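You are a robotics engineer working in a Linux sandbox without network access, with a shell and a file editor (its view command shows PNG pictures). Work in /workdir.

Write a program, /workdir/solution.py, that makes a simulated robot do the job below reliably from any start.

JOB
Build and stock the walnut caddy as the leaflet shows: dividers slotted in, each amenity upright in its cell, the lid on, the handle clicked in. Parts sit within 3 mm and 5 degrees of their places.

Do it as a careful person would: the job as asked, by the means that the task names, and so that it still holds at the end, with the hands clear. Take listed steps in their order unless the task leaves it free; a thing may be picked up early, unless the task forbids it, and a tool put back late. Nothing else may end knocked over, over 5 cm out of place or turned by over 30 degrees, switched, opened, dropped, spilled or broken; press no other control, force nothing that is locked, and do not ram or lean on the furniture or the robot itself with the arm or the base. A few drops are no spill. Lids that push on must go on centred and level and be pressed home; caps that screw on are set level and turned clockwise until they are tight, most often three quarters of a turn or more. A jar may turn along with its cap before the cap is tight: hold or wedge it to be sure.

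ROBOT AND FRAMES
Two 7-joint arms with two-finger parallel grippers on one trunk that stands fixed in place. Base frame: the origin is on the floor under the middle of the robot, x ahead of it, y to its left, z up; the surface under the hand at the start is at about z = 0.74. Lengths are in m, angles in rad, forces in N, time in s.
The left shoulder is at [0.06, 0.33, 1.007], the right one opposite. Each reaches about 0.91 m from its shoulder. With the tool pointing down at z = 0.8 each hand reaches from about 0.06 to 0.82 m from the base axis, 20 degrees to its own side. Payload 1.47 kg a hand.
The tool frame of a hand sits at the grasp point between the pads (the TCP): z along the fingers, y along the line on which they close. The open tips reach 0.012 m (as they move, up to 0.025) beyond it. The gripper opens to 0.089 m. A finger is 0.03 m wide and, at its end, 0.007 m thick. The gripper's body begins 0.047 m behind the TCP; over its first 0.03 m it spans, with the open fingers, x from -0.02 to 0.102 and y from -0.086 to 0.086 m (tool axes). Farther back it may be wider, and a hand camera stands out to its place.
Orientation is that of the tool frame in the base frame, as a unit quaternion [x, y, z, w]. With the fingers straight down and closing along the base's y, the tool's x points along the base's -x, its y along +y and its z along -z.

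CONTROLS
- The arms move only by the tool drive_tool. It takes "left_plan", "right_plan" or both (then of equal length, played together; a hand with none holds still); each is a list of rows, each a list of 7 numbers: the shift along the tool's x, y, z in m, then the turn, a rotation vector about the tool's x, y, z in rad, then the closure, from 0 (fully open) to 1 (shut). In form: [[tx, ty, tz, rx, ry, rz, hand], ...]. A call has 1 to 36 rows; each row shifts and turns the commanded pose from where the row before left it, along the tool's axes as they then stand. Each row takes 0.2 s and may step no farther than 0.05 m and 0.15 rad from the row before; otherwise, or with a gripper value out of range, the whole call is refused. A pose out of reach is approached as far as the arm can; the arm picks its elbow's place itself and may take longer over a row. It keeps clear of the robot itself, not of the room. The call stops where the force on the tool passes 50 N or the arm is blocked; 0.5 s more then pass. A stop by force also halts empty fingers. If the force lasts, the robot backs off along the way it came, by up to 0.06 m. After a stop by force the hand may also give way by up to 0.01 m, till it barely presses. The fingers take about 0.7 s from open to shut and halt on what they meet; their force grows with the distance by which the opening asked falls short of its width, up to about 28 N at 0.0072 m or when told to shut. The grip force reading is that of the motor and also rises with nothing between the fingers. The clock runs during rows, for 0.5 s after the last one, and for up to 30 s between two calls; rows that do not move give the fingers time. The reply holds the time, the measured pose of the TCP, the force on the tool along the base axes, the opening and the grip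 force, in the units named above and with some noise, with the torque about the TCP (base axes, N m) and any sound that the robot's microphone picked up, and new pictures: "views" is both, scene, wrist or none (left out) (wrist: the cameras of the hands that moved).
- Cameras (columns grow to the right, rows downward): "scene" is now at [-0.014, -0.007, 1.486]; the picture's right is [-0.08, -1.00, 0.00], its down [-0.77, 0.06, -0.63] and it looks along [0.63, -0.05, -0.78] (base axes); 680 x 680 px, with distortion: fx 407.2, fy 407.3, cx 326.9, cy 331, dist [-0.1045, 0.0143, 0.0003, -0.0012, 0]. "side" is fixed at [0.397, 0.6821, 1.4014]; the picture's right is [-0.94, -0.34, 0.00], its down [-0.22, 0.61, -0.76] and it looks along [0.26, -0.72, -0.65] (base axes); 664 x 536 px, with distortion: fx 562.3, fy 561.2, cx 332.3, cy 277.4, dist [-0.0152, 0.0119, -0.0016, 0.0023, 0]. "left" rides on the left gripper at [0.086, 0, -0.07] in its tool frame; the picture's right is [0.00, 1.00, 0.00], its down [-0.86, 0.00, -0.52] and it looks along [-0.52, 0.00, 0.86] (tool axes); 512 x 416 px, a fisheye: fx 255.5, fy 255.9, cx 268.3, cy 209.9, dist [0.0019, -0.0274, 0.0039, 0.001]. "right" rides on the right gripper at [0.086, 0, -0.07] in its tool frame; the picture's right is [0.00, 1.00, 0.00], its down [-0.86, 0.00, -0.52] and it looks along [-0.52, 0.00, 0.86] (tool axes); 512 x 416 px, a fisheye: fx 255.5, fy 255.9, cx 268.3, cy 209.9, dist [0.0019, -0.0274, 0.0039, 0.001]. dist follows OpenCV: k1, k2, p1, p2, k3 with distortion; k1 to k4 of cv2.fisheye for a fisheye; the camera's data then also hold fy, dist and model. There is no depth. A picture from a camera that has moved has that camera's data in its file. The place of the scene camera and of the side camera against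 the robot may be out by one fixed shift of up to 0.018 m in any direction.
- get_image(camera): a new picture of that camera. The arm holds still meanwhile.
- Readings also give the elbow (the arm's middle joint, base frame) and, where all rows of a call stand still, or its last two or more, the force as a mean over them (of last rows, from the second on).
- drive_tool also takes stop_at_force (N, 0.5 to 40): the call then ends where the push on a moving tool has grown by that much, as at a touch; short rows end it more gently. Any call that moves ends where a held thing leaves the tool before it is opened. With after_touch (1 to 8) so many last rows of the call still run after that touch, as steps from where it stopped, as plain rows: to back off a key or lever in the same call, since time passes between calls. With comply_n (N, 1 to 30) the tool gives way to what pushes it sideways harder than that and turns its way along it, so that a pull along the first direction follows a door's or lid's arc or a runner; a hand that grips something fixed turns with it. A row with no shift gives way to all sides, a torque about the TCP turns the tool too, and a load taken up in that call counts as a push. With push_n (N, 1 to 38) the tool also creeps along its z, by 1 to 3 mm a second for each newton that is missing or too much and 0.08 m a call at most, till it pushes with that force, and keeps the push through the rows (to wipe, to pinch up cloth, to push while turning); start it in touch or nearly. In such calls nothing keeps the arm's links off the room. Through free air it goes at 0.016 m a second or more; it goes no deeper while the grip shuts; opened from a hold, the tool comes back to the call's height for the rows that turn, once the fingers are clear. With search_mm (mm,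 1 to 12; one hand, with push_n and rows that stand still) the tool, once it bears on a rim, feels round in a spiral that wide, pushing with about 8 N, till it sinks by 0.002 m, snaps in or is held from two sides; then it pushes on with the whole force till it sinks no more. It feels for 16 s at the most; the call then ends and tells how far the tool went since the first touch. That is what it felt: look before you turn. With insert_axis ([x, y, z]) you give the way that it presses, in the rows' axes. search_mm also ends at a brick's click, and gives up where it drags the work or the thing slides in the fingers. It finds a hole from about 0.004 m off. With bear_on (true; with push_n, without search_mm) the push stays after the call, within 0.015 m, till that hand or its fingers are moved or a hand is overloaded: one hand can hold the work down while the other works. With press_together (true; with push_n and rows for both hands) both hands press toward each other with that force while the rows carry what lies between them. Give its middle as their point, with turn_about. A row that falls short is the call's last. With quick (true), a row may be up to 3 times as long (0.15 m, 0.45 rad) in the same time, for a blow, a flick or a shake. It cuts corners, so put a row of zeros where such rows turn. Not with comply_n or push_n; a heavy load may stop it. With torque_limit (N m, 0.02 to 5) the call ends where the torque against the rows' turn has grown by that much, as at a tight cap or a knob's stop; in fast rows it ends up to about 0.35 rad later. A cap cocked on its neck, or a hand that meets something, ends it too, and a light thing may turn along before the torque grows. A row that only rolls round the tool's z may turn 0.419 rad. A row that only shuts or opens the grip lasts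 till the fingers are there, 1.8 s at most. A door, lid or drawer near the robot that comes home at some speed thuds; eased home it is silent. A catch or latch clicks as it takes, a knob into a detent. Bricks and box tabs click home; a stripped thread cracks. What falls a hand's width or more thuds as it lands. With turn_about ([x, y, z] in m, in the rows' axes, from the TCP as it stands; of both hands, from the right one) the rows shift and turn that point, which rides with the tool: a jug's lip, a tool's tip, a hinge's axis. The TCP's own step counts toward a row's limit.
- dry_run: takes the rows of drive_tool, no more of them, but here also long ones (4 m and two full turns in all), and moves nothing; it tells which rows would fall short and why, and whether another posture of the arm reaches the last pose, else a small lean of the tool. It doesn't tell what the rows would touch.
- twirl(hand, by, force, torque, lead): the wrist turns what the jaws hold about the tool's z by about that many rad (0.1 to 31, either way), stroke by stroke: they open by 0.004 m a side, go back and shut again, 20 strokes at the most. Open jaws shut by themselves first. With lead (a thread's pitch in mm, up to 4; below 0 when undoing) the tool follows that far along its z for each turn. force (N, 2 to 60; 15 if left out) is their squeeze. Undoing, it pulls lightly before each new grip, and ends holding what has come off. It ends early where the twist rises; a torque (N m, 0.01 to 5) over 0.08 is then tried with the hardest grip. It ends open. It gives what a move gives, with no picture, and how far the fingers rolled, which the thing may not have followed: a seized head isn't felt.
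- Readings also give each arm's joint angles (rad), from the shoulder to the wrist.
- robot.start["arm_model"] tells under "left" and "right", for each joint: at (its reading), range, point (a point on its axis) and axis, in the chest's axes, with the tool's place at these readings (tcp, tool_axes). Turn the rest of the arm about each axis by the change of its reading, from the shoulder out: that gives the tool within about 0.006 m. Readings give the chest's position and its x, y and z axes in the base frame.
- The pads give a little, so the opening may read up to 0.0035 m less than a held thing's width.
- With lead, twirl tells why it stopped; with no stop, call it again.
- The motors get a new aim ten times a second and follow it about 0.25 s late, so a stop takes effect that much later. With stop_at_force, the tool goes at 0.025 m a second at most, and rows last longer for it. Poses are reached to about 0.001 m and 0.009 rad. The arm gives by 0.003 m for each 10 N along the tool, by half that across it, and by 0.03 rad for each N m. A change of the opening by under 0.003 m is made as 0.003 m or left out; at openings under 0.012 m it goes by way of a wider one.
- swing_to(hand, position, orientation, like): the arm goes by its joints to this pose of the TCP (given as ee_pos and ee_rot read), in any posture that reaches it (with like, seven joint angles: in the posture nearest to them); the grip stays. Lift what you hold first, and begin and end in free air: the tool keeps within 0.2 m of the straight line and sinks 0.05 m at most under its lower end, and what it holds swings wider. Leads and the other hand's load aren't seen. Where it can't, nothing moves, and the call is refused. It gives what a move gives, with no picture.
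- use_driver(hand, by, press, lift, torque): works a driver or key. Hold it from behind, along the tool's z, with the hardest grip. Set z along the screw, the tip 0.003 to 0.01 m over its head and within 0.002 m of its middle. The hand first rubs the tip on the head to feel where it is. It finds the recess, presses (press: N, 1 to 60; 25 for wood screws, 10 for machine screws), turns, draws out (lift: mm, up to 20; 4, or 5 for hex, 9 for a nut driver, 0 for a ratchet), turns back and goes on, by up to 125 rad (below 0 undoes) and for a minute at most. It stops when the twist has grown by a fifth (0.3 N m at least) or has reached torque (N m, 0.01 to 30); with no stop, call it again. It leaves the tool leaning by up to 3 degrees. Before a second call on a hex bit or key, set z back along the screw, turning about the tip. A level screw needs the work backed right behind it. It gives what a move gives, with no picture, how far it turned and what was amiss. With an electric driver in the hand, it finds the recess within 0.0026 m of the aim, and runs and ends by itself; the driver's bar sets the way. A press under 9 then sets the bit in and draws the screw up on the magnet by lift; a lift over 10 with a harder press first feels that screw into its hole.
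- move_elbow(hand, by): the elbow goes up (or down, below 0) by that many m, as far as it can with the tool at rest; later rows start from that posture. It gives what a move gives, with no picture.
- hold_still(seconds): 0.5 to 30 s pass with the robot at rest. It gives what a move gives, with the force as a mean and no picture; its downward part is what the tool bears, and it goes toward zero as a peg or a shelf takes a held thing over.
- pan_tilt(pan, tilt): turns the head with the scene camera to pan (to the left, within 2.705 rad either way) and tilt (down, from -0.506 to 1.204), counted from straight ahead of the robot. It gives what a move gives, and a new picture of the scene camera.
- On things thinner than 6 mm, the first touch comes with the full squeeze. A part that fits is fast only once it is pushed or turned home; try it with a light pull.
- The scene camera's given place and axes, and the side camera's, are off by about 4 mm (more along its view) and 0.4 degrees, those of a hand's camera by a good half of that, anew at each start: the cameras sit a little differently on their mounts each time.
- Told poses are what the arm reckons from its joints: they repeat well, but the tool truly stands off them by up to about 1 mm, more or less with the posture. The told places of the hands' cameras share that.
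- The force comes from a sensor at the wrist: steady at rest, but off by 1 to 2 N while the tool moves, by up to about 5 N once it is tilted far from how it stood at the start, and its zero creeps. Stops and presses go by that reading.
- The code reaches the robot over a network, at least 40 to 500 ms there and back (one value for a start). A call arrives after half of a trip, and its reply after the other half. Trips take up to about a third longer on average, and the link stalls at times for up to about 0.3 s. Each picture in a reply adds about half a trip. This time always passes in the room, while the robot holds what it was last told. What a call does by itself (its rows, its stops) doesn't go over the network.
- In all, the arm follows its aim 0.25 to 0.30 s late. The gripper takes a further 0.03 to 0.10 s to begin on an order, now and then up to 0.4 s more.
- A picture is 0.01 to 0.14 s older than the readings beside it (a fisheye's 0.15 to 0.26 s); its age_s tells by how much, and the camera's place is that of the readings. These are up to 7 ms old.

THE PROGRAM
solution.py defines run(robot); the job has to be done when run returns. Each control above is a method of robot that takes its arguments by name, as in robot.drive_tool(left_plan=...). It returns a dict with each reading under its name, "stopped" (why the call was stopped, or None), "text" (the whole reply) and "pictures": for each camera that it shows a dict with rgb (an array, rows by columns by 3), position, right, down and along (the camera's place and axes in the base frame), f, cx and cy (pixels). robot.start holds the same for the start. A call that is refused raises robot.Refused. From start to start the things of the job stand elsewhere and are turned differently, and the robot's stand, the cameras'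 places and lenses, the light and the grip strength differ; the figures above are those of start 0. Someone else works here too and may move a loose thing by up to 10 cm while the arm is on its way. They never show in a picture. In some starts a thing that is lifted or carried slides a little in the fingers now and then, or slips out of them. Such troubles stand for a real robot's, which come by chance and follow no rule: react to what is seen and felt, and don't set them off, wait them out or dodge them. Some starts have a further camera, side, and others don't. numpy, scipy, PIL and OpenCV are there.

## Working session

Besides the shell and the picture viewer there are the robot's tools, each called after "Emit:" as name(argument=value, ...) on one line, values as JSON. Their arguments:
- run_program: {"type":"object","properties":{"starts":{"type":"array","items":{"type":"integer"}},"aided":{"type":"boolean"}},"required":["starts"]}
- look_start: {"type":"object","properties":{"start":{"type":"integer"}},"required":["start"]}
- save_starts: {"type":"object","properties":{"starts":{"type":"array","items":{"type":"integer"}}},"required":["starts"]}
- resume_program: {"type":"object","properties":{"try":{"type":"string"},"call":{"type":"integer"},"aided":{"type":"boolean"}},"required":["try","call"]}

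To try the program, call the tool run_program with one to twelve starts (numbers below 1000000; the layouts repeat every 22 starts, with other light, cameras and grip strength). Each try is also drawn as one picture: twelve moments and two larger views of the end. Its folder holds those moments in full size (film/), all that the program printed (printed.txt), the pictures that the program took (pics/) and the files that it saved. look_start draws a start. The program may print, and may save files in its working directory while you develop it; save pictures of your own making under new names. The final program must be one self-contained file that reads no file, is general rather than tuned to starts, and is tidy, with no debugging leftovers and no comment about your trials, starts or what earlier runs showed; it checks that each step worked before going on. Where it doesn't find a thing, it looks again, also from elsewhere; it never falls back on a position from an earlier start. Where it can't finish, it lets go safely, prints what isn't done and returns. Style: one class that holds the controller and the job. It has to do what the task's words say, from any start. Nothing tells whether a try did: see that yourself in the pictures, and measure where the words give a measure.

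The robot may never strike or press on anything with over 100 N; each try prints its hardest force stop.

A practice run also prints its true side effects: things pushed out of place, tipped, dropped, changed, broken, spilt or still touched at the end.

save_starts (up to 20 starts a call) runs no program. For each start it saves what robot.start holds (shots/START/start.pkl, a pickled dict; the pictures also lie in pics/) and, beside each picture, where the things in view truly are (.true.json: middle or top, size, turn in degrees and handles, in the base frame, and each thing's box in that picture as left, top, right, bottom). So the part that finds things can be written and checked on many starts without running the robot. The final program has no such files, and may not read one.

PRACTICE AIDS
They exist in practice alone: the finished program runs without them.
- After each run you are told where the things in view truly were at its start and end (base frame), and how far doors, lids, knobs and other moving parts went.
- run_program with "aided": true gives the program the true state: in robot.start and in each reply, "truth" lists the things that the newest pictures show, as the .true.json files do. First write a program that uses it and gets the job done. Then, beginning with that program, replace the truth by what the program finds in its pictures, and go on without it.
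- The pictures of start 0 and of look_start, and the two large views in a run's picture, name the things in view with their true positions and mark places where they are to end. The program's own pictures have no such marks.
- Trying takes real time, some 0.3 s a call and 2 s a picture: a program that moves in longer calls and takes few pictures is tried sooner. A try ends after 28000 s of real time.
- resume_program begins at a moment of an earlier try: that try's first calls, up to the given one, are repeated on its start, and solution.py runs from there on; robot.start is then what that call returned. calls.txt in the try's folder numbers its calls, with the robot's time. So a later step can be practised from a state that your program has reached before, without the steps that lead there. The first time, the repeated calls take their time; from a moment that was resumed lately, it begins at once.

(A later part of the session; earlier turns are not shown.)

```bash
cd /workdir; cat src/00_head.py src/03_const.py src/10_math.py src/20_shapes.py
```

```text
"""Builds and stocks the walnut amenity caddy with two arms and their hand cameras."""

import heapq
from functools import lru_cache
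from itertools import product
from types import SimpleNamespace as Record

import cv2
import numpy as np
from scipy import ndimage
from scipy.spatial.transform import Rotation

MM = 0.001
DEG = np.pi / 180
HANDS = ("left", "right")
OPEN = 0.0888
SNUG = 0.007
TABLE_HEIGHT = 0.74
PERCH_HEIGHT = 1.03
MAT = 0.012
FLOOR = 0.010
RIM = 0.040
PITCH = 0.052
LID_SEAT = 0.037
HANDLE_SEAT = 0.0135
CARTON_SQUEEZE = 0.0035

# The leaflet's plan: rows from the back to the front, each from the left to the right.
ROWS = (
    (("mouth rinse", "blue"), ("hair balm", "yellow"), ("bath foam", "pink"), ("hand cream", "white")),
    (("sewing kit", "red"), ("shoe sponge", "black"), ("cotton buds", "green"), ("shaving foam", "orange")),
    (("face scrub", "teal"), ("body butter", "purple"), ("foot soak", "grey"), ("cream jar", "cream")),
)
PALE = ("black", "cream", "grey", "white")

# Least merit of a pose: found by a search, found by the last search, and only checked.
FOUND = 0.8
LIKELY = 0.62
CONFIRMED = 0.5

TRIES = 12

# ---------------------------------------------------------------- poses

X, Y, Z = np.eye(3)


def unit(v):
    return v / (np.linalg.norm(v, axis=-1, keepdims=True) + 1e-12)


def turn(vector):
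    return cv2.Rodrigues(np.asarray(vector, float))[0]


def turn_between(start, end):
    """Rotation vector, in base axes, from one pose's orientation to another's."""
    return Rotation.from_matrix(end[:3, :3] @ start[:3, :3].T).as_rotvec()


def pose(position=(0, 0, 0), rotation=np.eye(3)):
    matrix = np.eye(4)
    matrix[:3, :3], matrix[:3, 3] = rotation, position
    return matrix


def invert(frame):
    return np.linalg.inv(frame)


def apply(frame, points):
    return np.asarray(points, float) @ frame[:3, :3].T + frame[:3, 3]


def shifted(frame, offset):
    return pose(frame[:3, 3] + offset, frame[:3, :3])


def at_height(frame, height):
    return shifted(frame, Z * (height - frame[2, 3]))


def turned(frame, vector, pivot):
    rotation = turn(vector)
    return pose(pivot + rotation @ (frame[:3, 3] - pivot), rotation @ frame[:3, :3])


def heading(vector):
    return np.arctan2(vector[1], vector[0])


def tool(position, yaw=0.0, lean=0.0):
    """Tool pointing down, its camera behind it, then leant ahead and yawed."""
    return pose(position, turn(Z * yaw) @ turn(-Y * lean) @ np.diag([-1.0, 1.0, -1.0]))


def aimed(point, yaw, lean, distance):
    """A tool pose whose camera sees a point from this far, below the fingers in the picture."""
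    frame = tool(point, yaw, lean)
    return shifted(frame, -frame[:3, :3] @ (np.array([0.086, 0, -0.07]) + distance * np.array([-0.39, 0, 0.92])))


def between(start, end, step, angle):
    """Poses on the straight way from start (left out) to end."""
    offset, vector = end[:3, 3] - start[:3, 3], turn_between(start, end)
    count = int(max(np.linalg.norm(offset) / step, np.linalg.norm(vector) / angle)) + 1
    return [pose(start[:3, 3] + offset * k / count, turn(vector * k / count) @ start[:3, :3])
            for k in range(1, count + 1)]


def along(poses, step, angle):
    return [p for a, b in zip(poses, poses[1:]) for p in between(a, b, step, angle)]


def lattice(*axes):
    return np.stack(np.meshgrid(*axes, indexing="ij"), -1).reshape(-1, len(axes))


def spread(half, step):
    count = int(round(half / step))
    return np.arange(-count, count + 1) * step


# ---------------------------------------------------------------- arm kinematics

def make_arm(model, chest):
    axes = unit(np.array(model["axis"], float))
    skew = np.cross(np.eye(3)[None], axes[:, None])
    tcp = pose(model["tcp"], Rotation.from_matrix(np.array(model["tool_axes"]).T).as_matrix())
    low, high = np.array(model["range"]).T
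    return Record(zero=np.array(model["at"]), points=np.array(model["point"]), axes=axes,
                  skew=skew, tcp=tcp, chest=chest, low=low, high=high)


def forward(arm, joints):
    """Tool poses, joint places and joint axes for a batch of postures."""
    frame = np.tile(arm.chest, (len(joints), 1, 1))
    link = np.tile(np.eye(4), (len(joints), 1, 1))
    points, axes = [], []
    for angle, point, axis, skew in zip((joints - arm.zero).T, arm.points, arm.axes, arm.skew):
        points.append(frame[:, :3, :3] @ point + frame[:, :3, 3])
        axes.append(frame[:, :3, :3] @ axis)
        angle = angle[:, None, None]
        link[:, :3, :3] = np.eye(3) + np.sin(angle) * skew + (1 - np.cos(angle)) * (skew @ skew)
        link[:, :3, 3] = point - link[:, :3, :3] @ point
        frame = frame @ link
    return frame @ arm.tcp, np.stack(points, 1), np.stack(axes, 1)


def inverse(arm, joints, goal, rounds, locked=()):
    """Least joint motion toward a tool pose. Gives the postures and what they miss by."""
    for k in range(rounds + 1):
        frame, points, axes = forward(arm, joints)
        twist = Rotation.from_matrix(goal[:3, :3] @ frame[:, :3, :3].transpose(0, 2, 1))
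        error = np.hstack([goal[:3, 3] - frame[:, :3, 3], 0.3 * twist.as_rotvec()])
        miss = np.linalg.norm(error, axis=1)
        if k == rounds or miss.max() < 3e-4:
            return joints, miss
        rates = np.concatenate([np.cross(axes, frame[:, None, :3, 3] - points), 0.3 * axes], 2)
        rates[:, list(locked)] = 0
        normal = rates.transpose(0, 2, 1) @ rates + 1e-4 * np.eye(6)
        step = (rates @ np.linalg.solve(normal, error[..., None]))[..., 0]
        joints = joints + step / np.maximum(1, np.abs(step).max(1, keepdims=True) / 0.4)


def shoulder(arm):
    return apply(arm.chest, arm.points[0])


def side_of(arm):
    return np.sign(shoulder(arm)[1])


def overreach(arm, goal):
    """By how much the wrist would have to be farther out than the straight arm allows."""
    offset = goal[:3, 3] - 0.247 * goal[:3, 2] - shoulder(arm)
    axial = offset @ goal[:3, 2]
    return np.hypot(axial, np.sqrt(max(0.0, offset @ offset - axial ** 2)) - 0.076) - 0.646


def perch(arm, goal):
    """A pose like this one, high up and drawn back and in, where the arm is free to swing."""
    offset = (goal[:3, 3] - shoulder(arm)) * [1, 1, 0]
    span = np.clip(np.linalg.norm(offset), 0.38, 0.54)
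    top = at_height(pose(shoulder(arm) + unit(offset) * span, goal[:3, :3]), PERCH_HEIGHT)
    wrist = apply(top, -0.29 * Z)[1]
    return shifted(top, Y * (np.clip(wrist, -0.49, 0.49) - wrist))


def azimuth(arm, point):
    return heading(point - shoulder(arm))


def winding(arm, goal):
    """How far the wrist is rolled from the end of its range at a tool pose, from 0 to a full turn."""
    yaw = heading(goal[:3, 1]) - np.pi / 2
    return side_of(arm) * (yaw - azimuth(arm, goal[:3, 3] - 0.247 * goal[:3, 2])) % (2 * np.pi)


def postures(arm, goal):
    """Postures with the elbow up that reach a tool pose."""
    swivel = -side_of(arm) * azimuth(arm, goal[:3, 3] - 0.247 * goal[:3, 2])
    seeds = np.array([[swivel - 0.8 * twist, 0.3, twist, 1.7, -0.3 * twist, bend, roll]
                      for twist in (-0.6, -0.2, 0.2, 0.6, 1.0) for bend in (1.0, -0.3) for roll in (-2, 0, 2)])
    joints, miss = inverse(arm, seeds, goal, 20, locked=[2])
    joints = (joints[miss < MM] + np.pi) % (2 * np.pi) - np.pi
    return joints[np.unique(np.round(joints / 0.2), axis=0, return_index=True)[1]]


def link_room(arm, joints):
    """How far elbow and hand keep from the table, the walls and the robot, in units of 0.2 m."""
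    frame, points, _ = forward(arm, joints)
    elbow, wrist = points[:, 3], points[:, 5]
    hand = np.stack([wrist, points[:, 6], frame[:, :3, 3]], 1)
    return 5 * np.min([wrist[:, 2] - TABLE_HEIGHT - 0.13, wrist[:, 0] - 0.08, elbow[:, 2] - 1.0,
                       0.56 - np.abs(elbow[:, 1]), side_of(arm) * elbow[:, 1] - 0.05,
                       np.linalg.norm((hand - shoulder(arm))[..., :2], axis=2).min(1) - 0.21], 0)


def ease(arm, joints, path):
    """How far each posture keeps from all limits while it follows a path; below 0, it can't."""
    low = np.maximum(arm.low + 0.12, [-1.7, -0.9, -1.4, 0.55, -2.6, -1.2, -4])
    high = np.minimum(arm.high - 0.12, [2.2, 1.7, 1.7, 2.85, 2.6, 2.5, 4])
    spare = np.full(len(joints), 0.6)
    for goal in along(path, 0.05, 0.2):
        before = joints
        joints, miss = inverse(arm, joints, goal, 4)
        spare = np.min([spare, (joints - low).min(1), (high - joints).min(1), 500 * (1.5 * MM - miss),
                        1.0 - np.abs(joints - before).max(1), link_room(arm, joints)], 0)
        if spare.max() < 0:
            break
    return spare


def overhead(arm, x, y, height=PERCH_HEIGHT):
    """A tool pose that points down here, facing ahead as nearly as the wrist's roll allows."""
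    side = side_of(arm)
    return tool((x, y, height), side * max(0.0, side * azimuth(arm, np.array([x, y, 0])) + 0.45))


def backed(goal, height):
    """A tool pose drawn back from a hold: upward, but along the pads where these are tilted."""
    return shifted(goal, unit(Z - goal[2, 1] * goal[:3, 1]) * height)


def hover(arm, goal):
    """A pose over this one from which the camera has a good view, as far as the arm reaches."""
    poses = [backed(goal, height) for height in (0.06, 0.05, 0.04, 0.03)]
    return next((p for p in poses if overreach(arm, p) < -0.01), poses[-1])


def make_end(arm, shape, hold, frame, cost):
    """One end of a transfer with what it costs the arm, or None where the arm can't be there."""
    goal = frame @ hold.tool
    slant, roll = np.arccos(np.clip(-goal[2, 2], -1, 1)), abs(goal[2, 1]) * (0.2 if is_long(shape) else 1)
    if slant > 58 * DEG or roll > (0.55 if shape.kind == "carton" else 0.3):
        return None
    spare, wound = -overreach(arm, backed(goal, 0.03)), winding(arm, goal)
    if spare < 5 * MM or abs(wound - np.pi) > np.pi - 0.3:
        return None
    cost += (0.8 * slant + 0.8 * slant ** 2 + 3 * roll + 0.03 * wound
             + max(0.0, 1 - spare / 0.03) + max(0.0, abs(wound - np.pi) - 2.5))
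    return Record(frame=frame, tool=goal, cost=cost, winding=wound, room=None)


# ---------------------------------------------------------------- solids (made in mm, kept in m)

def box(centre, half, colour="table"):
    return Record(frame=pose(np.array(centre) * MM), half=np.array(half) * MM,
                  round=False, colour=colour)


def rod(start, end, radius, colour="table"):
    start, end = np.array(start) * MM, np.array(end) * MM
    axis = unit(end - start)
    side = unit(np.cross(Y if abs(axis[1]) < 0.9 else X, axis))
    frame = pose((start + end) / 2, np.column_stack([side, np.cross(axis, side), axis]))
    half = np.array([radius * MM, radius * MM, np.linalg.norm(end - start) / 2])
    return Record(frame=frame, half=half, round=True, colour=colour)


def drum(radius, low, high, colour):
    return rod((0, 0, low), (0, 0, high), radius, colour)


def placed(solids, frame):
    return [Record(**{**vars(solid), "frame": frame @ solid.frame}) for solid in solids]


def line(start, end, step=3.0):
    """Points along a straight edge, each followed by the edge's direction."""
    start, end = np.array(start, float), np.array(end, float)
    count = max(6, int(np.linalg.norm(end - start) / step))
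    points = start + (np.arange(count)[:, None] + 0.5) / count * (end - start)
    return np.hstack([points * MM, np.tile(unit(end - start), (count, 1))])


def ring(radius, height, centre=(0, 0)):
    angle = np.linspace(0, 2 * np.pi, int(2.5 * radius) + 8, endpoint=False)
    out = np.column_stack([np.cos(angle), np.sin(angle), 0 * angle])
    return np.hstack([(out * radius + [*centre, height]) * MM, np.cross(Z, out)])


def rectangle(a, b, height, step=3.0):
    corners = [(a, b, height), (-a, b, height), (-a, -b, height), (a, -b, height)]
    return np.vstack([line(corners[k - 1], corners[k], step) for k in range(4)])


def block_edges(a, b, height):
    uprights = [line((x, y, 0), (x, y, height)) for x in (-a, a) for y in (-b, b)]
    return [rectangle(a, b, 0), rectangle(a, b, height), *uprights]


def surface(solid, step):
    """Points spread over a solid's surface."""
    counts = np.ceil(2 * solid.half / step).astype(int) + 1
    cube = lattice(*(np.linspace(-1, 1, n) for n in counts))
    cube = cube[np.abs(cube).max(1) > 0.999]
    if solid.round:
        cube[:, :2] = unit(cube[:, :2]) * np.abs(cube[:, :2]).max(1, keepdims=True)
    return apply(solid.frame, cube * solid.half)


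def make_hold(width, height, lean=0, depth=0, shift=0, roll=0, cost=0.0, rough=False):
    """The tool in a shape's frame, closing along its y, with the tips this deep past a point.

    In a rough hold the tips feel for the ground, and the thing may turn between them.
    """
    point = np.array([shift, 0, height]) * MM
    frame = turned(tool(point, 0, lean * DEG), X * roll * DEG, point)
    frame = shifted(frame, frame[:3, 2] * (depth * MM - fingertip(width * MM)))
    return Record(width=width * MM, tool=frame, cost=cost, rough=rough)


def top_holds(width, height):
    return [make_hold(width, height, lean) for lean in (0, 10, -10, 20, -20, 30, -30)]


def side_holds(width, high, middle, low):
    """Holds for a thing that lies or is upside down: to stand it up, to move it or to lay it down."""
    holds = [make_hold(width, 11, lean, cost=0.5) for lean in (160, 180, 200)]
    for height, leans in ((high, (35, 45, 55, 70)), (middle, (90, 110, 130)), (low, (110, 125, 135, 145))):
        for lean, side in product(leans, (-1, 1)):
            slant = abs(90 - lean) * DEG
            depth = min(11, (13.5 - 15 * np.sin(slant)) / np.cos(slant))
            holds.append(make_hold(width, height, side * lean, depth, cost=0.5))
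    return holds


def squeeze_holds(shape, frame):
    """Holds straight from above on a divider that has fallen over: on all of it, or on its upper half."""
    roll = np.arctan2(frame[2, 1], frame[2, 2])
    sine, cosine = abs(np.sin(roll)), abs(np.cos(roll))
    spans = [(15, short) for short in (-5, 1, 2.5, 2.5 + 12 * cosine ** 2)]
    spans += [(half, short) for half in (10, 7) for short in (1, 2.5) if cosine > 0.35]
    holds = []
    for (half, short), lean, shift, side in product(spans, (0, 12, -12, 25, -25),
                                                    spread(0.75, 0.25) * shape.half[0] / MM, (-1, 1)):
        height = 15 + (15 - half) * np.sign(frame[2, 2])
        bottom = (half * cosine + 2 * sine - 15 * np.sin(abs(lean) * DEG)) / np.cos(lean * DEG)
        cost = abs(shift) / 80 + abs(lean) / 25 + short / 5 + (15 - half) / 5
        holds.append(make_hold(2 * half * sine + 4 * cosine, height, lean, bottom - short, shift, side * roll / DEG,
                               cost, rough=True))
    return holds


def relay_holds(width, height, shift, depths):
    """Holds on a long thing that lies flat, which leave its middle free for the other hand."""
    return [make_hold(width, height, 0, depth, along * shift, roll, cost=-depth / 5, rough=True)
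            for depth in depths for along in (-1, 1) for roll in (-90, 90)]


def make_marks(points, normals, level):
    """Points that show detail on one half of a shape only, and the contrast that tells them from plain."""
    return Record(points=points * MM, normals=np.broadcast_to(normals, points.shape), level=level)


def print_marks(height):
    points = lattice(spread(11, 1), spread(11, 1), [height])
    return make_marks(points[np.hypot(points[:, 0], points[:, 1]) < 11], Z, 0.0095)


def make_shape(kind, solids, edges, holds=(), symmetry=24, tilts=(0,), marks=None, relays=(), core=None):
    """tilts: at which it may come to rest; core: the point that a search goes by."""
    cloud = np.vstack([surface(solid, 5 * MM) for solid in solids])
    low, high = cloud.min(0), cloud.max(0)
    middle = (high + low) / 2
    return Record(kind=kind, solids=solids, edges=np.vstack(edges), cloud=cloud, holds=holds, symmetry=symmetry,
                  tilts=tilts, marks=marks, relays=relays, half=(high - low) / 2, middle=middle,
                  core=middle if core is None else core)


def bottle_shape(colour):
    solids = [drum(17, 0, 11, colour), drum(17, 11, 47, "label"), drum(17, 47, 63, colour),
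              drum(14, 63, 70, colour), drum(10.7, 70, 92, colour)]
    edges = [ring(16, 0), ring(17, 11), ring(17, 47), ring(10.3, 92)]
    return make_shape("bottle", solids, edges, top_holds(21.4, 77) + side_holds(34, 46, 33, 14), 24, (0, 90, 180))


def carton_shape(colour):
    return make_shape("carton", [box((0, 0, 33), (18, 18, 33), colour)], block_edges(18, 18, 66),
                      top_holds(36, 55) + side_holds(36, 42, 33, 22), 4, (0, 90, 180), print_marks(66))


def pot_shape(colour):
    solids = [drum(17.7, 0, 34, colour), drum(19, 34, 46, colour)]
    return make_shape("pot", solids, [ring(17.2, 0), ring(18.7, 46)],
                      top_holds(38, 35) + side_holds(38, 27, 32, 17), 24, (0, 90, 180), print_marks(46))


def jar_shape(colour):
    mouth = make_marks(np.vstack([ring(radius, 44)[:, :3] / MM for radius in (14, 15)]), Z, 0.028)
    return make_shape("jar", [drum(19, 0, 44, colour)], [ring(18.7, 0), ring(18.8, 44), ring(16, 44)],
                      top_holds(38, 34) + side_holds(38, 24, 22, 18), 24, (0, 90, 180), mouth)


def lid_shape():
    solids = [drum(15, 0, 5, "wood"), drum(18.5, 5, 12, "wood"), drum(6.8, 12, 27, "wood")]
    holds = [make_hold(15, 14 + 15 * np.sin(abs(lean) * DEG), lean) for lean in (0, 10, -10, 20, -20)]
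    holds += [make_hold(37, 8.5, side * lean, 4, cost=1.0) for lean in (75, 90, 105, 130, 155) for side in (-1, 1)]
    return make_shape("lid", solids, [ring(18.3, 5), ring(18.3, 12), ring(6.6, 27)], holds, 24, (0, 55, 128, 180))


def divider_shape(length, slots, slot_height):
    solids = [box((0, 0, 15), (length / 2, 2, 15), "wood")]
    holds = [make_hold(4, 13, lean, shift=shift, cost=abs(shift) / 30)
             for lean in (0, 15, -15, 28, -28, 38, -38) for shift in (0, 26, -26)]
    points = lattice(np.add.outer(slots, spread(4, 1)).ravel(), (-2, 2), slot_height + spread(3, 1))
    return make_shape("divider", solids, block_edges(length / 2, 2, 30), holds, 2, (0, 45, 90, 135),
                      make_marks(points, unit(points * Y), 0.02), relay_holds(30, 15, 50, (8, 1, -0.5)))


def handle_shape():
    solids = []
    for side in (-1, 1):
        bends = [(side * (98.5 + 20 * np.cos(a)), 0, 116 + 20 * np.sin(a))
                 for a in np.linspace(0, np.pi / 2, 4)]
        points = [(side * 118.5, 0, 0), *bends, (side * 50, 0, 136)]
        solids += [rod(a, b, 3.5, "brass") for a, b in zip(points, points[1:])]
    solids.append(rod((-50, 0, 136), (50, 0, 136), 9, "walnut"))
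    ends = [line((x, -3, 145), (x, 3, 145)) for x in (-50, 50)]
    holds = [make_hold(18, 136, lean, 16, roll=roll)
             for lean in (0, 15, -15) for roll in (0, 12, -12, 22, -22, 32, -32)]
    return make_shape("handle", solids, ends, holds, 2, (0, 30, -30, 55, -55, 75, -75, 88, -88),
                      relays=relay_holds(18, 136, 44, (14, 7, 5)), core=Z * 0.136)


def tray_shape():
    solids = [box((0, 0, 5), (85, 111, 5), "walnut")]
    edges = [rectangle(85, 111, 40), rectangle(76, 102, 40)]
    for side in (-1, 1):
        solids += [box((side * 80.5, 0, 25), (4.5, 111, 15), "walnut"),
                   box((0, side * 106.5, 25), (76, 4.5, 15), "walnut"),
                   rod((0, side * 118.5, 4), (0, side * 118.5, 40), 7.5, "brass")]
    return make_shape("tray", solids, edges)


def leaflet_shape():
    """A card that leans back over its foot, from the middle of its fold."""
    lean = pose(rotation=turn(Y * 27 * DEG))
    solids = placed([box((0, 0, 152), (3, 211.5, 152), "paper")], lean) + [box((75, 0, 1), (75, 210, 1), "paper")]
    corners = apply(lean, [(0, -210, 0), (0, -210, 304), (0, 210, 304), (0, 210, 0)])
    return make_shape("leaflet", solids, [line(corners[k - 1], corners[k], 6) for k in range(4)])


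def alike(shape, frame):
    """The poses that a shape's symmetry makes the same as this one."""
    if shape.symmetry > 4:
        level = heading(frame[2, :3]) if abs(frame[2, 2]) < 0.99 else 0
        frame = frame @ pose(rotation=turn(Z * level))
    return [frame @ pose(rotation=turn(Z * 2 * np.pi * k / shape.symmetry)) for k in range(shape.symmetry)]


def misfit(shape, frame, goal):
    """How far a shape's middle is from where it would be at a goal, and by what angle it is off."""
    offset = np.linalg.norm(apply(frame, shape.middle) - apply(goal, shape.middle))
    if shape.symmetry > 4:
        return offset, np.arccos(np.clip(frame[:3, 2] @ goal[:3, 2], -1, 1))
    return offset, min(np.linalg.norm(turn_between(frame, twin)) for twin in alike(shape, goal))


def is_long(shape):
    return shape.symmetry == 2


def tilt_of(frame):
    return np.arccos(np.clip(frame[2, 2], -1, 1))


def upended(shape, frame):
    return frame @ turned(np.eye(4), X * np.pi, shape.middle)


def resting(shape, tilt, yaw, slope=0.0):
    """The pose of a shape that rests on a level top with its core over the origin. Long ones tilt sideways."""
    rotation = turn(Z * yaw) @ turn(Y * slope) @ turn((X if is_long(shape) else Y) * tilt)
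    return pose(-(rotation @ shape.core) * [1, 1, 0] - Z * (shape.cloud @ rotation[2]).min(), rotation)


def resting_poses(shape, tilt, yaw):
    """The ways in which a shape can rest at a tilt in degrees that look different."""
    if is_long(shape):
        return [resting(shape, tilt * DEG, yaw, slope * DEG) for slope in (0, -10, 10)]
    if tilt % 180:
        yaws = np.arange(0, 180 if shape.marks else 360, 22.5)
    else:
        yaws = np.arange(0, 90, 18) if shape.kind == "carton" else [0]
    return [resting(shape, tilt * DEG, yaw * DEG) for yaw in yaws]


def section(shape, tilt):
    """At what height a level slice best shows a shape that rests at this tilt, and half the size of the cut."""
    if not is_long(shape):
        return 0.002 if shape.kind == "lid" else 0.016, shape.half[:2]
    frame = resting(shape, tilt * DEG, 0)
    near = shape.cloud[np.linalg.norm((shape.cloud - shape.core)[:, 1:], axis=1) < 0.016]
    return apply(frame, shape.core)[2], np.abs(apply(frame, near)[:, :2]).max(0)


def fingertip(gap):
    """How far the fingertips reach beyond the TCP at this opening."""
    return np.sqrt(0.055 ** 2 - (gap / 2 - 0.009) ** 2) - 0.030


@lru_cache(maxsize=None)
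def gripper(gap_mm):
    """The gripper's solids in the tool frame, and points on them with the room each one needs."""
    tip, inner = fingertip(gap_mm * MM) / MM, gap_mm / 2
    parts = [(box((0, 0, -53), (25, 52, 8)), 4), (box((0, 0, -106), (37, 52, 45)), 6),
             (box((68, 0, -77), (38, 18, 15)), 6), (box((-42, 0, -94), (13, 15, 19)), 6),
             (rod((0, 0, -290), (0, 0, -150), 46), 10)]
    for side in (-1, 1):
        for top, bottom, wide, thick, room in ((40, 0, 30, 7.3, 0), (9, 4, 18, 10.5, 0), (40, 9, 18, 13.3, 0),
                                               (50, 40, 30, 24, 2), (60, 50, 30, 36, 3), (80, 60, 30, 47, 4)):
            centre = (0, side * (inner + thick / 2), tip - (top + bottom) / 2)
            parts.append((box(centre, (wide / 2, thick / 2, (top - bottom) / 2)), room))
    clouds = [surface(solid, (4 + 1.5 * room) * MM) for solid, room in parts]
    rooms = [np.full(len(cloud), room * MM) for cloud, (_, room) in zip(clouds, parts)]
    return Record(solids=[solid for solid, _ in parts], cloud=np.vstack(clouds),
                  room=np.concatenate(rooms))


def distance(points, solid):
    local = np.abs((points - solid.frame[:3, 3]) @ solid.frame[:3, :3])
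    if solid.round:
        local[:, 0], local[:, 1] = np.hypot(local[:, 0], local[:, 1]), 0
    over = local - solid.half
    return np.linalg.norm(np.maximum(over, 0), axis=1) + np.minimum(over.max(1), 0)


def clearance(points, solids, room=0.0, enough=0.03):
    """Least distance from points to solids; more than enough is not told apart."""
    room = np.broadcast_to(room, len(points))
    low, high = points.min(0), points.max(0)
    least = enough
    for solid in solids:
        reach = np.abs(solid.frame[:3, :3]) @ solid.half + max(least, 0) + 0.01
        centre = solid.frame[:3, 3]
        if (centre + reach > low).all() and (centre - reach < high).all():
            near = np.flatnonzero(points[:, 2] < centre[2] + reach[2])
            near = near[(np.abs(points[near] - centre) < reach).all(1)]
            if len(near):
                least = min(least, (distance(points[near], solid) - room[near]).min())
    return least


def cast(eye, rays, solids, grow=0.0):
    """Distance along each ray to the first solid that it meets, and that solid's index."""
    depth, which = np.full(len(rays), np.inf), np.full(len(rays), -1)
    for index, solid in enumerate(solids):
        half, offset = solid.half + grow, solid.frame[:3, 3] - eye
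        spare = offset @ offset - half @ half
        near = np.flatnonzero(rays @ offset > (np.sqrt(spare) if spare > 0 else -9))
        if not len(near):
            continue
        origin, way = -offset @ solid.frame[:3, :3], rays[near] @ solid.frame[:3, :3] + 1e-9
        middle, span = -origin / way, half / np.abs(way)
        if solid.round:
            flat = way[:, 0] ** 2 + way[:, 1] ** 2
            closest = -(way[:, :2] @ origin[:2]) / flat
            chord = closest ** 2 - (origin[:2] @ origin[:2] - half[0] ** 2) / flat
            middle[:, :2] = closest[:, None]
            span[:, :2] = (np.sign(chord) * np.sqrt(np.abs(chord)))[:, None]
        enter, leave = (middle - span).max(1), (middle + span).min(1)
        hit = (enter < leave) & (enter > 0) & (enter < depth[near])
        depth[near[hit]], which[near[hit]] = enter[hit], index
    return depth, which


def workbench():
    """Table, mat and walls, about the place where the tray stands at first."""
    return ([box((12, 0, -62), (400, 900, 50)), box((52, -22, -30), (162, 339, 30))],
            [box((462, 0, 400), (50, 900, 600)), box((0, -800, 400), (900, 50, 600))])


def holder(shape):
    """What a divider or the handle stands in at first."""
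    reach, half = (118.5, (11, 4, 17.5)) if shape.kind == "handle" else (shape.half[0] / MM - 22, (6, 4, 4.5))
    return [box((x, y, half[2]), half, "wood") for x in (-reach, reach) for y in (-6.5, 6.5)]
```

```bash
cd /workdir; cat src/30_vision.py; cat devwrap.py
```

```text
# ---------------------------------------------------------------- pictures

COARSE = 3
TONE_GRID = (np.sinh(np.linspace(-3, 3, 71)) / 9, np.sinh(np.linspace(-3.4, 2.6, 71)) / 9,
             np.linspace(-2.2, 0.8, 21))


@lru_cache(maxsize=None)
def pixel_rays(lens, height, width):
    """Rays of every third pixel in the camera's axes, and which of them the lens shows."""
    fx, fy, cx, cy, *bend = lens
    pixels = lattice(np.arange(1.0, height + 1, COARSE), np.arange(1.0, width + 1, COARSE))
    flat = (pixels[:, ::-1] - [cx, cy]) / [fx, fy]
    angles = np.linspace(0, 1.4, 200)
    radius = np.linalg.norm(flat, axis=1)
    angle = np.interp(radius, angles * np.polyval([*bend[::-1], 1], angles ** 2), angles)
    rays = np.column_stack([unit(flat) * np.sin(angle)[:, None], np.cos(angle)])
    shown = (radius < 1.03) & (pixels > 4).all(1) & (pixels < [height - 5, width - 5]).all(1)
    return rays, shown, (-(-height // COARSE), -(-width // COARSE))


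def make_view(hand, picture, tool_pose, gap):
    axes = np.column_stack([picture["right"], picture["down"], picture["along"]])
    told = pose(picture["position"], Rotation.from_matrix(axes).as_matrix())
    lens = (picture["f"], picture["fy"], picture["cx"], picture["cy"], *picture["dist"])
    image = cv2.GaussianBlur(np.asarray(picture["rgb"], np.float32), (0, 0), 0.6)
    return Record(hand=hand, image=image, lens=lens, told=told, frame=told, tool=tool_pose, gap=gap)


def project(view, points):
    fx, fy, cx, cy, *bend = view.lens
    local = (points - view.frame[:3, 3]) @ view.frame[:3, :3]
    radius = np.hypot(local[..., 0], local[..., 1]) + 1e-9
    angle = np.arctan2(radius, local[..., 2]).clip(max=1.6)
    scale = angle * np.polyval([*bend[::-1], 1], angle ** 2) / radius
    return local[..., :2] * scale[..., None] * [fx, fy] + [cx, cy]


def lookup(image, pixels, scale=1):
    cells = (pixels + 0.5) / scale
    return image[cells[..., 1].clip(0, image.shape[0] - 1).astype(int),
                 cells[..., 0].clip(0, image.shape[1] - 1).astype(int)]


def sample(image, pixels):
    pixels = pixels.astype(np.float32)
    return cv2.remap(image, pixels[..., 0], pixels[..., 1], cv2.INTER_LINEAR,
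                     borderMode=cv2.BORDER_REPLICATE)


def colour_numbers(solids):
    return np.array([list(COLOURS).index(solid.colour) for solid in solids] + [0])


def screen(view, solids):
    """Notes in the view how far its rays run till they meet the gripper or these solids, and what colour."""
    rays, shown, shape = pixel_rays(view.lens, *view.image.shape[:2])
    eye, rays = view.frame[:3, 3], rays @ view.frame[:3, :3].T
    parts = gripper(round(view.gap / MM)).solids
    own = cast(eye, rays, placed(parts[:1] + parts[5:], view.tool), 1.2 * MM)[0]
    depth, which = cast(eye, rays, solids)
    depth = np.where(shown, np.minimum(own, depth + 4 * MM), 0)
    view.depth = ndimage.minimum_filter(depth.reshape(shape), 3)
    view.behind = colour_numbers(solids)[which].reshape(shape)


def unblocked(view, points, pixels):
    return np.linalg.norm(points - view.frame[:3, 3], axis=-1) < lookup(view.depth, pixels, COARSE)


def tones(image):
    """Red and blue against green, and brightness, all as logarithms."""
    logs = np.log(image + 4)
    return np.stack([logs[..., 0] - logs[..., 1], logs[..., 2] - logs[..., 1], logs.mean(-1)], -1)


def table_tone(views, height):
    """The table's colour in this camera: the commonest tint where the table should show."""
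    points = lattice(np.arange(0.22, 0.8, 0.01), spread(0.6, 0.01), [height])
    found = []
    for view in views:
        screen(view, [])
        pixels = project(view, points)
        found.append(lookup(cv2.blur(view.image, (5, 5)), pixels)[unblocked(view, points, pixels)])
    found = np.vstack(found)
    tints = tones(found)[:, :2]
    alike = np.linalg.norm(tints[::len(tints) // 200 + 1, None] - tints, axis=2) < 0.025
    return np.median(found[alike[alike.sum(1).argmax()]], axis=0)


def balanced(view, table):
    image = cv2.GaussianBlur(view.image, (0, 0), 0.7) * np.float32(120 / table)
    return tones(image) - np.float32([0, 0, np.log(124)])


@lru_cache(maxsize=None)
def palette():
    """How often each colour shows as each cell of a grid of tones; the last row stands for anything else."""
    cells = 100 * lattice(*TONE_GRID)
    density = np.zeros((len(COLOURS), len(cells)))
    for row, clusters in zip(density, COLOURS.values()):
        for share, *middle, a, b, c, ab, ac, bc in clusters:
            scatter = np.array([[1, ab, ac], [ab, 1, bc], [ac, bc, 1]]) * np.outer([a, b, c], [a, b, c])
            scatter += np.diag([1.0, 1.0, 100.0])
            square = ((cells - middle) @ np.linalg.inv(scatter) * (cells - middle)).sum(1)
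            row += share * (1 + square / 5) ** -4 / np.sqrt(np.linalg.det(scatter))
    return np.float32(np.vstack([density, 0.15 * density.sum(0) + 1e-7]))


def likeness(view, colours, pixels):
    """How likely pixels are to show these colours rather than what is known to be there, or another."""
    cells = lookup(view.cells, pixels)
    own = palette()[colours, cells]
    return own / (0.85 * own + 2 * palette()[lookup(view.behind, pixels, COARSE), cells] + palette()[-1, cells])


def classify(view, table):
    tone = balanced(view, table)
    view.cells = np.ravel_multi_index(
        [np.searchsorted((axis[1:] + axis[:-1]) / 2, tone[..., k]) for k, axis in enumerate(TONE_GRID)],
        [len(axis) for axis in TONE_GRID])


# ---------------------------------------------------------------- finding shapes by colour

def silhouette(shape, frame, eye, count):
    """Points on the side of a shape that faces an eye and points just beside it, with their solids."""
    local = apply(invert(frame), eye)
    ahead = unit(shape.middle - local)
    across = unit(np.cross(ahead, X if abs(ahead[0]) < 0.8 else Y))
    basis = np.array([across, np.cross(ahead, across)])
    rays = shape.cloud - local
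    span = np.linalg.norm(shape.middle - local)
    flat = rays @ basis.T * (span / np.maximum(rays @ ahead, 0.3 * span))[:, None]
    low, high = flat.min(0) - 8 * MM, flat.max(0) + 8 * MM
    step = max(1.5 * MM, (high - low).max() / 90)
    grid = [np.arange(a, b, step) for a, b in zip(low, high)]
    rays = unit(lattice(*grid) @ basis + span * ahead)
    depth, which = cast(local, rays, shape.solids)
    empty = (which < 0).reshape(len(grid[0]), -1)
    apart, nearest = ndimage.distance_transform_edt(empty, return_indices=True)
    nearest, apart = np.ravel_multi_index(nearest, empty.shape).ravel(), apart.ravel() * step
    points = apply(frame, local + rays * depth[nearest, None].clip(max=9))
    groups = []
    for group in (apart == 0, (apart > 1.4 * MM) & (apart < 4.6 * MM + step)):
        group = np.random.default_rng(0).permutation(np.flatnonzero(group))[:count]
        groups.append((points[group], which[nearest[group]]))
    return groups


def agreement(views, thing, frame, offsets, count=120):
    """How well the colours in the views agree with a thing at this pose plus each offset."""
    colours = colour_numbers(thing.shape.solids)
    total, weight = np.zeros(len(offsets)), np.full(len(offsets), 0.25)
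    centres = apply(frame, thing.shape.middle) + offsets
    for view in views:
        if (lookup(view.depth, project(view, centres), COARSE) == 0).all():
            continue
        means, shares = [], []
        for points, which in silhouette(thing.shape, frame, view.frame[:3, 3], count):
            points = points + offsets[:, None]
            pixels = project(view, points)
            seen = unblocked(view, points, pixels)
            means.append((likeness(view, colours[which], pixels) * seen).sum(1) / (seen.sum(1) + 2))
            shares.append(seen.sum(1) / max(1, len(which)))
        total += shares[0] * (means[0] - 0.8 * means[1])
        weight += shares[0]
    return total / weight


def likely_spots(views, thing, half, centre):
    """Where a level slice round a centre has a patch of the thing's colours: (x, y, yaw), the likeliest first."""
    step = 3 * MM
    xs, ys = centre[0] + spread(0.33, step), centre[1] + spread(0.6, step)
    points = lattice(xs, ys, centre[2:])
    colours = dict.fromkeys(colour_numbers(thing.shape.solids)[:-1])
    total, weight = 0, 0.5
    for view in views:
        pixels = project(view, points)
        seen = unblocked(view, points, pixels)
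        value = sum(share * likeness(view, colour, pixels) for share, colour in zip((1, 0.6), colours))
        total, weight = total + seen * value, weight + seen
    layer = np.float32(total / weight).reshape(len(xs), len(ys))
    yaws = [0.0] if half[0] < 0.05 else spread(np.pi / 2, 3 * DEG)[1:]
    axis = spread(np.hypot(*half) + 0.015, step)
    scores = []
    for yaw in yaws:
        over = np.abs(lattice(axis, axis) @ turn(Z * yaw)[:2, :2]) - half
        over = over.max(1) if len(yaws) > 1 else np.linalg.norm(over + half, axis=1) - half[0]
        inside, beside = over < 0, (over > 4 * MM) & (over < 0.014)
        kernel = inside / inside.sum() - 0.8 * beside / beside.sum()
        scores.append(cv2.filter2D(layer, -1, np.float32(kernel).reshape(len(axis), -1)))
    best = np.max(scores, 0)
    rows, columns = np.nonzero((best == ndimage.maximum_filter(best, 11)) & (best > 0.05))
    order = np.argsort(-best[rows, columns])[:5]
    return [(xs[i], ys[j], yaws[np.argmax([s[i, j] for s in scores])])
            for i, j in zip(rows[order], columns[order])]


def best_views(views, point, count=4):
    """The nearest views in which nothing hides a point."""
    points = point + lattice(*[spread(0.015, 0.015)] * 2, [0.01])
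    merits = [unblocked(view, points, project(view, points)).mean() ** 2
              / np.linalg.norm(point - view.frame[:3, 3]) for view in views]
    return [views[k] for k in np.argsort(merits)[::-1][:count]]


def climb(views, thing, frame, step, angle, shifts=(X, Y), turns=(Z,)):
    """Shifts and turns a thing, along and about these axes, to where the colours agree best."""
    for _ in range(12):
        offsets = lattice(*[spread(2 * step, step)] * len(shifts)) @ shifts
        centre = apply(frame, thing.shape.middle)
        trials = [frame] + [turned(frame, axis * a, centre) for axis in turns for a in (-angle, angle)]
        scores = np.array([agreement(views, thing, trial, offsets, 150) for trial in trials])
        trial, offset = np.unravel_index(scores.argmax(), scores.shape)
        frame = shifted(trials[trial], offsets[offset])
        if scores.max() < scores[0].max() + 0.01:
            step, angle = step / 2, angle / 2
        if step < 0.6 * MM:
            break
    return frame, scores.max()


# ---------------------------------------------------------------- fitting shapes to edges

def outline(shape, frame, eye):
    """The edges and side lines of a shape that an eye sees: points and directions."""
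    local = apply(invert(frame), eye)
    edges = [shape.edges]
    for solid in shape.solids:
        if solid.round and solid.half[2] > 3.6 * MM:
            radius, half = solid.half[0] / MM, solid.half[2] / MM - 1
            seen = apply(invert(solid.frame), local) / MM
            opening = np.arccos(min(1.0, radius / np.hypot(seen[0], seen[1])))
            for angle in heading(seen) + np.array([-opening, opening]):
                x, y = radius * np.cos(angle), radius * np.sin(angle)
                side = line((x, y, -half), (x, y, half))
                edges.append(np.hstack([apply(solid.frame, side[:, :3]), side[:, 3:] @ solid.frame[:3, :3].T]))
    edges = np.vstack(edges)
    rays = edges[:, :3] - local
    edges = edges[cast(local, unit(rays), shape.solids, -1.1 * MM)[0] > np.linalg.norm(rays, axis=1)]
    return apply(frame, edges[:, :3]), edges[:, 3:] @ frame[:3, :3].T


def edge_offsets(view, pixels, normals, reach):
    """Offset along each normal to the likeliest edge within reach, and whether there is one."""
    steps = np.arange(-reach - 1.5, reach + 1.6, 0.5)
    tangents = normals[:, ::-1] * [1, -1]
    track = pixels[:, None] + steps[:, None] * normals[:, None]
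    profile = sum(sample(view.image, track + k * tangents[:, None]) for k in (-1.2, 0, 1.2)) / 3
    slope = np.linalg.norm(profile[:, 2:] - profile[:, :-2], axis=2)
    peak = (slope[:, 1:-1] >= slope[:, :-2]) & (slope[:, 1:-1] > slope[:, 2:]) & (slope[:, 1:-1] > 3)
    merit = peak * np.sqrt(slope[:, 1:-1]) * np.exp(-0.5 * (steps[2:-2] / reach) ** 2)
    best, rows = merit.argmax(1), np.arange(len(pixels))
    before, at, after = (slope[rows, best + k] for k in range(3))
    offsets = steps[best + 2] + 0.25 * (before - after) / np.minimum(before - 2 * at + after, -1e-6)
    return offsets, merit.max(1) > 0


def edge_evidence(view, shape, frame, reach):
    """Outline points, how their pixels move across the edge with them, and how far they should."""
    points, directions = outline(shape, frame, view.frame[:3, 3])
    pixels = project(view, points)
    keep = unblocked(view, points, pixels)
    points, directions, pixels = points[keep], directions[keep], pixels[keep]
    if not len(points):
        return points, points, np.zeros(0), np.zeros(0, bool)
    rates = (project(view, points[:, None] + 1e-5 * np.eye(3)) - pixels[:, None]) / 1e-5
    normals = unit(np.einsum("ni,nij->nj", directions, rates))[:, ::-1] * [1, -1]
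    return (points, np.einsum("nij,nj->ni", rates, normals), *edge_offsets(view, pixels, normals, reach))


def fit_edges(views, shape, frame, slack, axes=np.eye(3), reaches=(4, 3, 2, 1.5), mount=None):
    """Moves a shape onto the edges in the views.

    slack holds how far it may shift along and turn about the axes. With mount, the camera's error
    on its hand is fitted too. Gives the pose, the share of the outline that lies on edges, and
    that error.
    """
    mount_slack = [4 * MM] * 3 + [0.008] * 3 if mount is not None else [1e-7] * 6
    wobble = [0.3 * MM if len(views) > 1 else 1e-7] * (3 * len(views))
    prior = np.diag(np.array([*slack, *mount_slack, *wobble]) ** -2.0)
    state, start, centre = np.zeros(len(prior)), frame, apply(frame, shape.middle)
    if mount is not None:
        state[6:12] = mount
    for reach in reaches:
        rows, wanted, count = [], [], 0
        for k, view in enumerate(views):
            own = slice(12 + 3 * k, 15 + 3 * k)
            points, rates, offsets, found = edge_evidence(view, shape, shifted(frame, state[own]), reach)
            row = np.zeros((len(points), len(state)))
            row[:, :3], row[:, 3:6] = rates @ axes, np.cross(points - centre, rates) @ axes
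            row[:, 6:9] = -rates @ view.frame[:3, :3]
            row[:, 9:12] = -np.cross(points - view.frame[:3, 3], rates) @ view.frame[:3, :3]
            row[:, own] = rates
            rows.append(row[found])
            wanted.append(offsets[found])
            count += len(points)
        rows, wanted, step = np.vstack(rows), np.concatenate(wanted), 0 * state
        for _ in range(8):
            weights = 1 / (1 + ((rows @ step - wanted) / max(0.35, 0.2 * reach)) ** 2)
            step = np.linalg.solve(rows.T @ (rows * weights[:, None]) + prior,
                                   rows.T @ (weights * wanted) - prior @ state)
        state = state + step
        frame = shifted(turned(start, axes @ state[3:6], centre), axes @ state[:3])
        if mount is not None:
            for view in views:
                view.frame = view.told @ pose(state[6:9], turn(state[9:12]))
    support = (np.abs(rows @ step - wanted) < 0.8).sum() / (count + 20)
    return frame, support, state[6:12]


def merit(views, thing, frame, support):
    """How well the pictures bear out a pose: about 1.2 when they do, under 0.6 when they don't."""
    return agreement(views, thing, frame, np.zeros((1, 3)), 400)[0] + 0.6 * support


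def is_round_upright(shape, frame):
    return shape.symmetry > 4 and abs(frame[2, 2]) > 0.99


def settle(views, thing, frame):
    """Fits a thing to the edges that stays at its height and tilt. Gives its pose and merit."""
    lean, rise = 0.003 if abs(frame[2, 2]) > 0.99 else 0.02, MM if len(views) > 1 else 0.05 * MM
    slack = [4 * MM, 4 * MM, rise, lean, lean, 1e-5 if is_round_upright(thing.shape, frame) else 0.1]
    frame, support, _ = fit_edges(views, thing.shape, frame, slack)
    return frame, merit(views, thing, frame, support)


def refine(views, thing, frame):
    """Like settle, for a thing that may be some way off."""
    turns = [] if is_round_upright(thing.shape, frame) else [Z]
    angle = 1.5 * DEG if is_long(thing.shape) else 8 * DEG
    return settle(views, thing, climb(views, thing, frame, 2 * MM, angle, turns=turns)[0])


def refine_freely(views, thing, frame):
    """Fits a thing that may lean on something. It has to fit clearly better to count as much."""
    half = thing.shape.half
    angles = np.minimum(0.25, 9 * MM / np.sqrt(half @ half - half ** 2))
    frame, _ = climb(views, thing, frame, 3 * MM, 1.0, np.eye(3), frame[:3, :3].T * angles[:, None])
    frame, support, _ = fit_edges(views, thing.shape, frame, [3 * MM] * 3 + [0.1] * 3)
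    return frame, merit(views, thing, frame, support) - 0.08


def contrast(views, shape, frame):
    """How clearly a shape's marks show at a pose: over 1 if they are there, None if they are out of sight.

    The jar's mark is the shade just inside its rim.
    """
    points, found = apply(frame, shape.marks.points), []
    for view in views:
        rays, pixels = view.frame[:3, 3] - points, project(view, points)
        facing = (unit(rays) @ frame[:3, :3] * shape.marks.normals).sum(1) > 0.65
        seen = facing & unblocked(view, points, pixels) & (np.linalg.norm(rays, axis=1) < 0.26)
        if seen.sum() > max(0.9 * facing.sum(), 0.4 * len(points)):
            logs = np.log(view.image.mean(2) + 4)
            shade = lookup(cv2.GaussianBlur(logs, (0, 0), 2.5) - cv2.GaussianBlur(logs, (0, 0), 1.0), pixels[seen])
            found.append(np.median(shade if shape.kind == "jar" else np.abs(shade)))
    return np.median(found) / shape.marks.level if found else None


def right_way_up(views, shape, frame):
    """This pose or the upended one, as the marks tell; None if they are out of sight in both."""
    own, other = (contrast(views, shape, trial) for trial in (frame, upended(shape, frame)))
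    log("   marks", own, other)
    if own is None and other is None:
        return None
    return upended(shape, frame) if (other or 1) > 1.12 * (own or 1) else frame


# ======================= development harness
import pickle, time, traceback, os
np.set_printoptions(precision=4, suppress=True, linewidth=220)
def desc(T):
    if T is None: return 'None'
    z=T[:3,2]; return '[%.4f %.4f %.4f] tilt %.1f az %.0f yaw %.1f'%(*T[:3,3],np.degrees(np.arccos(np.clip(abs(z[2]),-1,1))),np.degrees(heading(z)),np.degrees(heading(T[:3,0])))+(' DOWN' if z[2]<-0.05 else '')
def pd(p):
    f=lambda e:'(sl%.0f w%.1f r%.1f)'%(np.degrees(np.arccos(-e.tool[2,2])),e.winding,e.room*1000)
    return '%s %s>%s c%.1f g%.0f'%(p.hand[0],f(p.source),f(p.target),p.cost,(p.gap-p.hold.width)*1000)
LOG=open('log.txt','w')
def log(*a):
    print(*a,file=LOG); LOG.flush()
def say(*a):
    print(*a); log(*a)
class Tap:
    def __init__(s,robot,n=0):
        s.r=robot; s.start=robot.start; s.Refused=robot.Refused; s.n=n; s.job=None; s.truth={}; s.verbose=True
    def err(s,h,r,k):
        if k!='drive_tool': return ''
        T=pose(r[h+'_ee_pos'],Rotation.from_quat(r[h+'_ee_rot']).as_matrix()); a=s.job.aim[h]
        return 'e[%.1f %.1f %.1f|%.0f %.0f %.0f]'%(*(T-a)[:3,3]*1000,*turn_between(a,T)*1000)
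    def __getattr__(s,k):
        f=getattr(s.r,k)
        def call(**kw):
            try: r=f(**kw)
            except s.Refused as e:
                log('  REFUSED',k,e); raise
            s.n+=1
            for t in (r.get('truth') or {}).get('things',[]) if isinstance(r.get('truth'),dict) else (r.get('truth') or []): s.truth[t['name']]=t
            extra=[l for l in r['text'].split('\n') if l and not l.startswith(('clock','left_','right_','chest','head','left joints','right joints','stops so far'))]
            h=kw.get('hand') or kw.get('camera') or ('left' if 'left_plan' in kw else 'right')
            if k!='get_image' and (s.verbose or r['stopped'] or extra):
                log('  #%d t%.0f %s %s'%(s.n,r['clock'],k[:5],h[0]),r[h+'_ee_pos'],s.err(h,r,k),'F',r[h+'_ft_force'],'T',[round(x,2) for x in r[h+'_ft_torque']],'gap',r[h+'_finger_gap'],r[h+'_finger_force'],r['stopped'] or '',' | '.join(extra)[:330],r[h+'_joint angles'] if r['stopped'] or 'reach' in r['text'] else '')
            return r
        return call
class Dev(CaddyBuilder):
    def look(self,hand):
        v=CaddyBuilder.look(self,hand); v.n=self.robot.n
        self.metas[v.n]=dict(hand=hand,tool=v.tool,gap=v.gap,things=[(t.pose,t.hand,t.grip,t.sure,t.done) for t in self.things],truth=self.reading.get('truth'))
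        return v
    def state(self):
        return {k:v for k,v in vars(self).items() if k not in('robot','metas') and not callable(v)}
    def mark(self,tag):
        log('== mark %s call %d t%.0f cpu %.0f'%(tag,self.robot.n,self.reading['clock'],time.process_time()))
        st=self.state(); st['reading']={k:v for k,v in self.reading.items() if k!='pictures'}
        pickle.dump(st,open('state_%03d.pkl'%self.robot.n,'wb'))
RESUME=None

def run(robot):
    job=Dev.__new__(Dev); job.metas={}
    if RESUME:
        have=max(n for n in range(RESUME[1]+1) if os.path.exists('/workdir/runs/%s/state_%03d.pkl'%(RESUME[0],n)))
        st=pickle.load(open('/workdir/runs/%s/state_%03d.pkl'%(RESUME[0],have),'rb'))
        job.__init__(Record(start=st['reading'])); job.robot=Tap(robot,RESUME[1]); job.reading.update(robot.start)
        for k,v in st.items():
            if k in vars(job) and k not in ('reading','things','tray','dividers','amenities','jar','lid','handle','steps','leaflet'): setattr(job,k,v)
        for a,b in zip(job.things,st['things']):
            a.sure=b.pose is not None
            for k in vars(a):
                if k not in ('name','shape','place') and hasattr(b,k): setattr(a,k,getattr(b,k))
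        if have!=RESUME[1]:
            job.parked=set(); job.aim={h:job.tool_pose(h) for h in HANDS}; job.asked_gap={h:job.gap(h) for h in HANDS}
    else: job.__init__(Tap(robot))
    job.robot.job=job
    try: main(job)
    except RuntimeError as e: say('GAVE UP',e)
    except Exception: traceback.print_exc(file=__import__('sys').stdout)
    log('== end',job.robot.n,job.reading['clock'],time.process_time())
    pickle.dump(dict(metas=job.metas,state=job.state()),open('metas.pkl','wb'))
```

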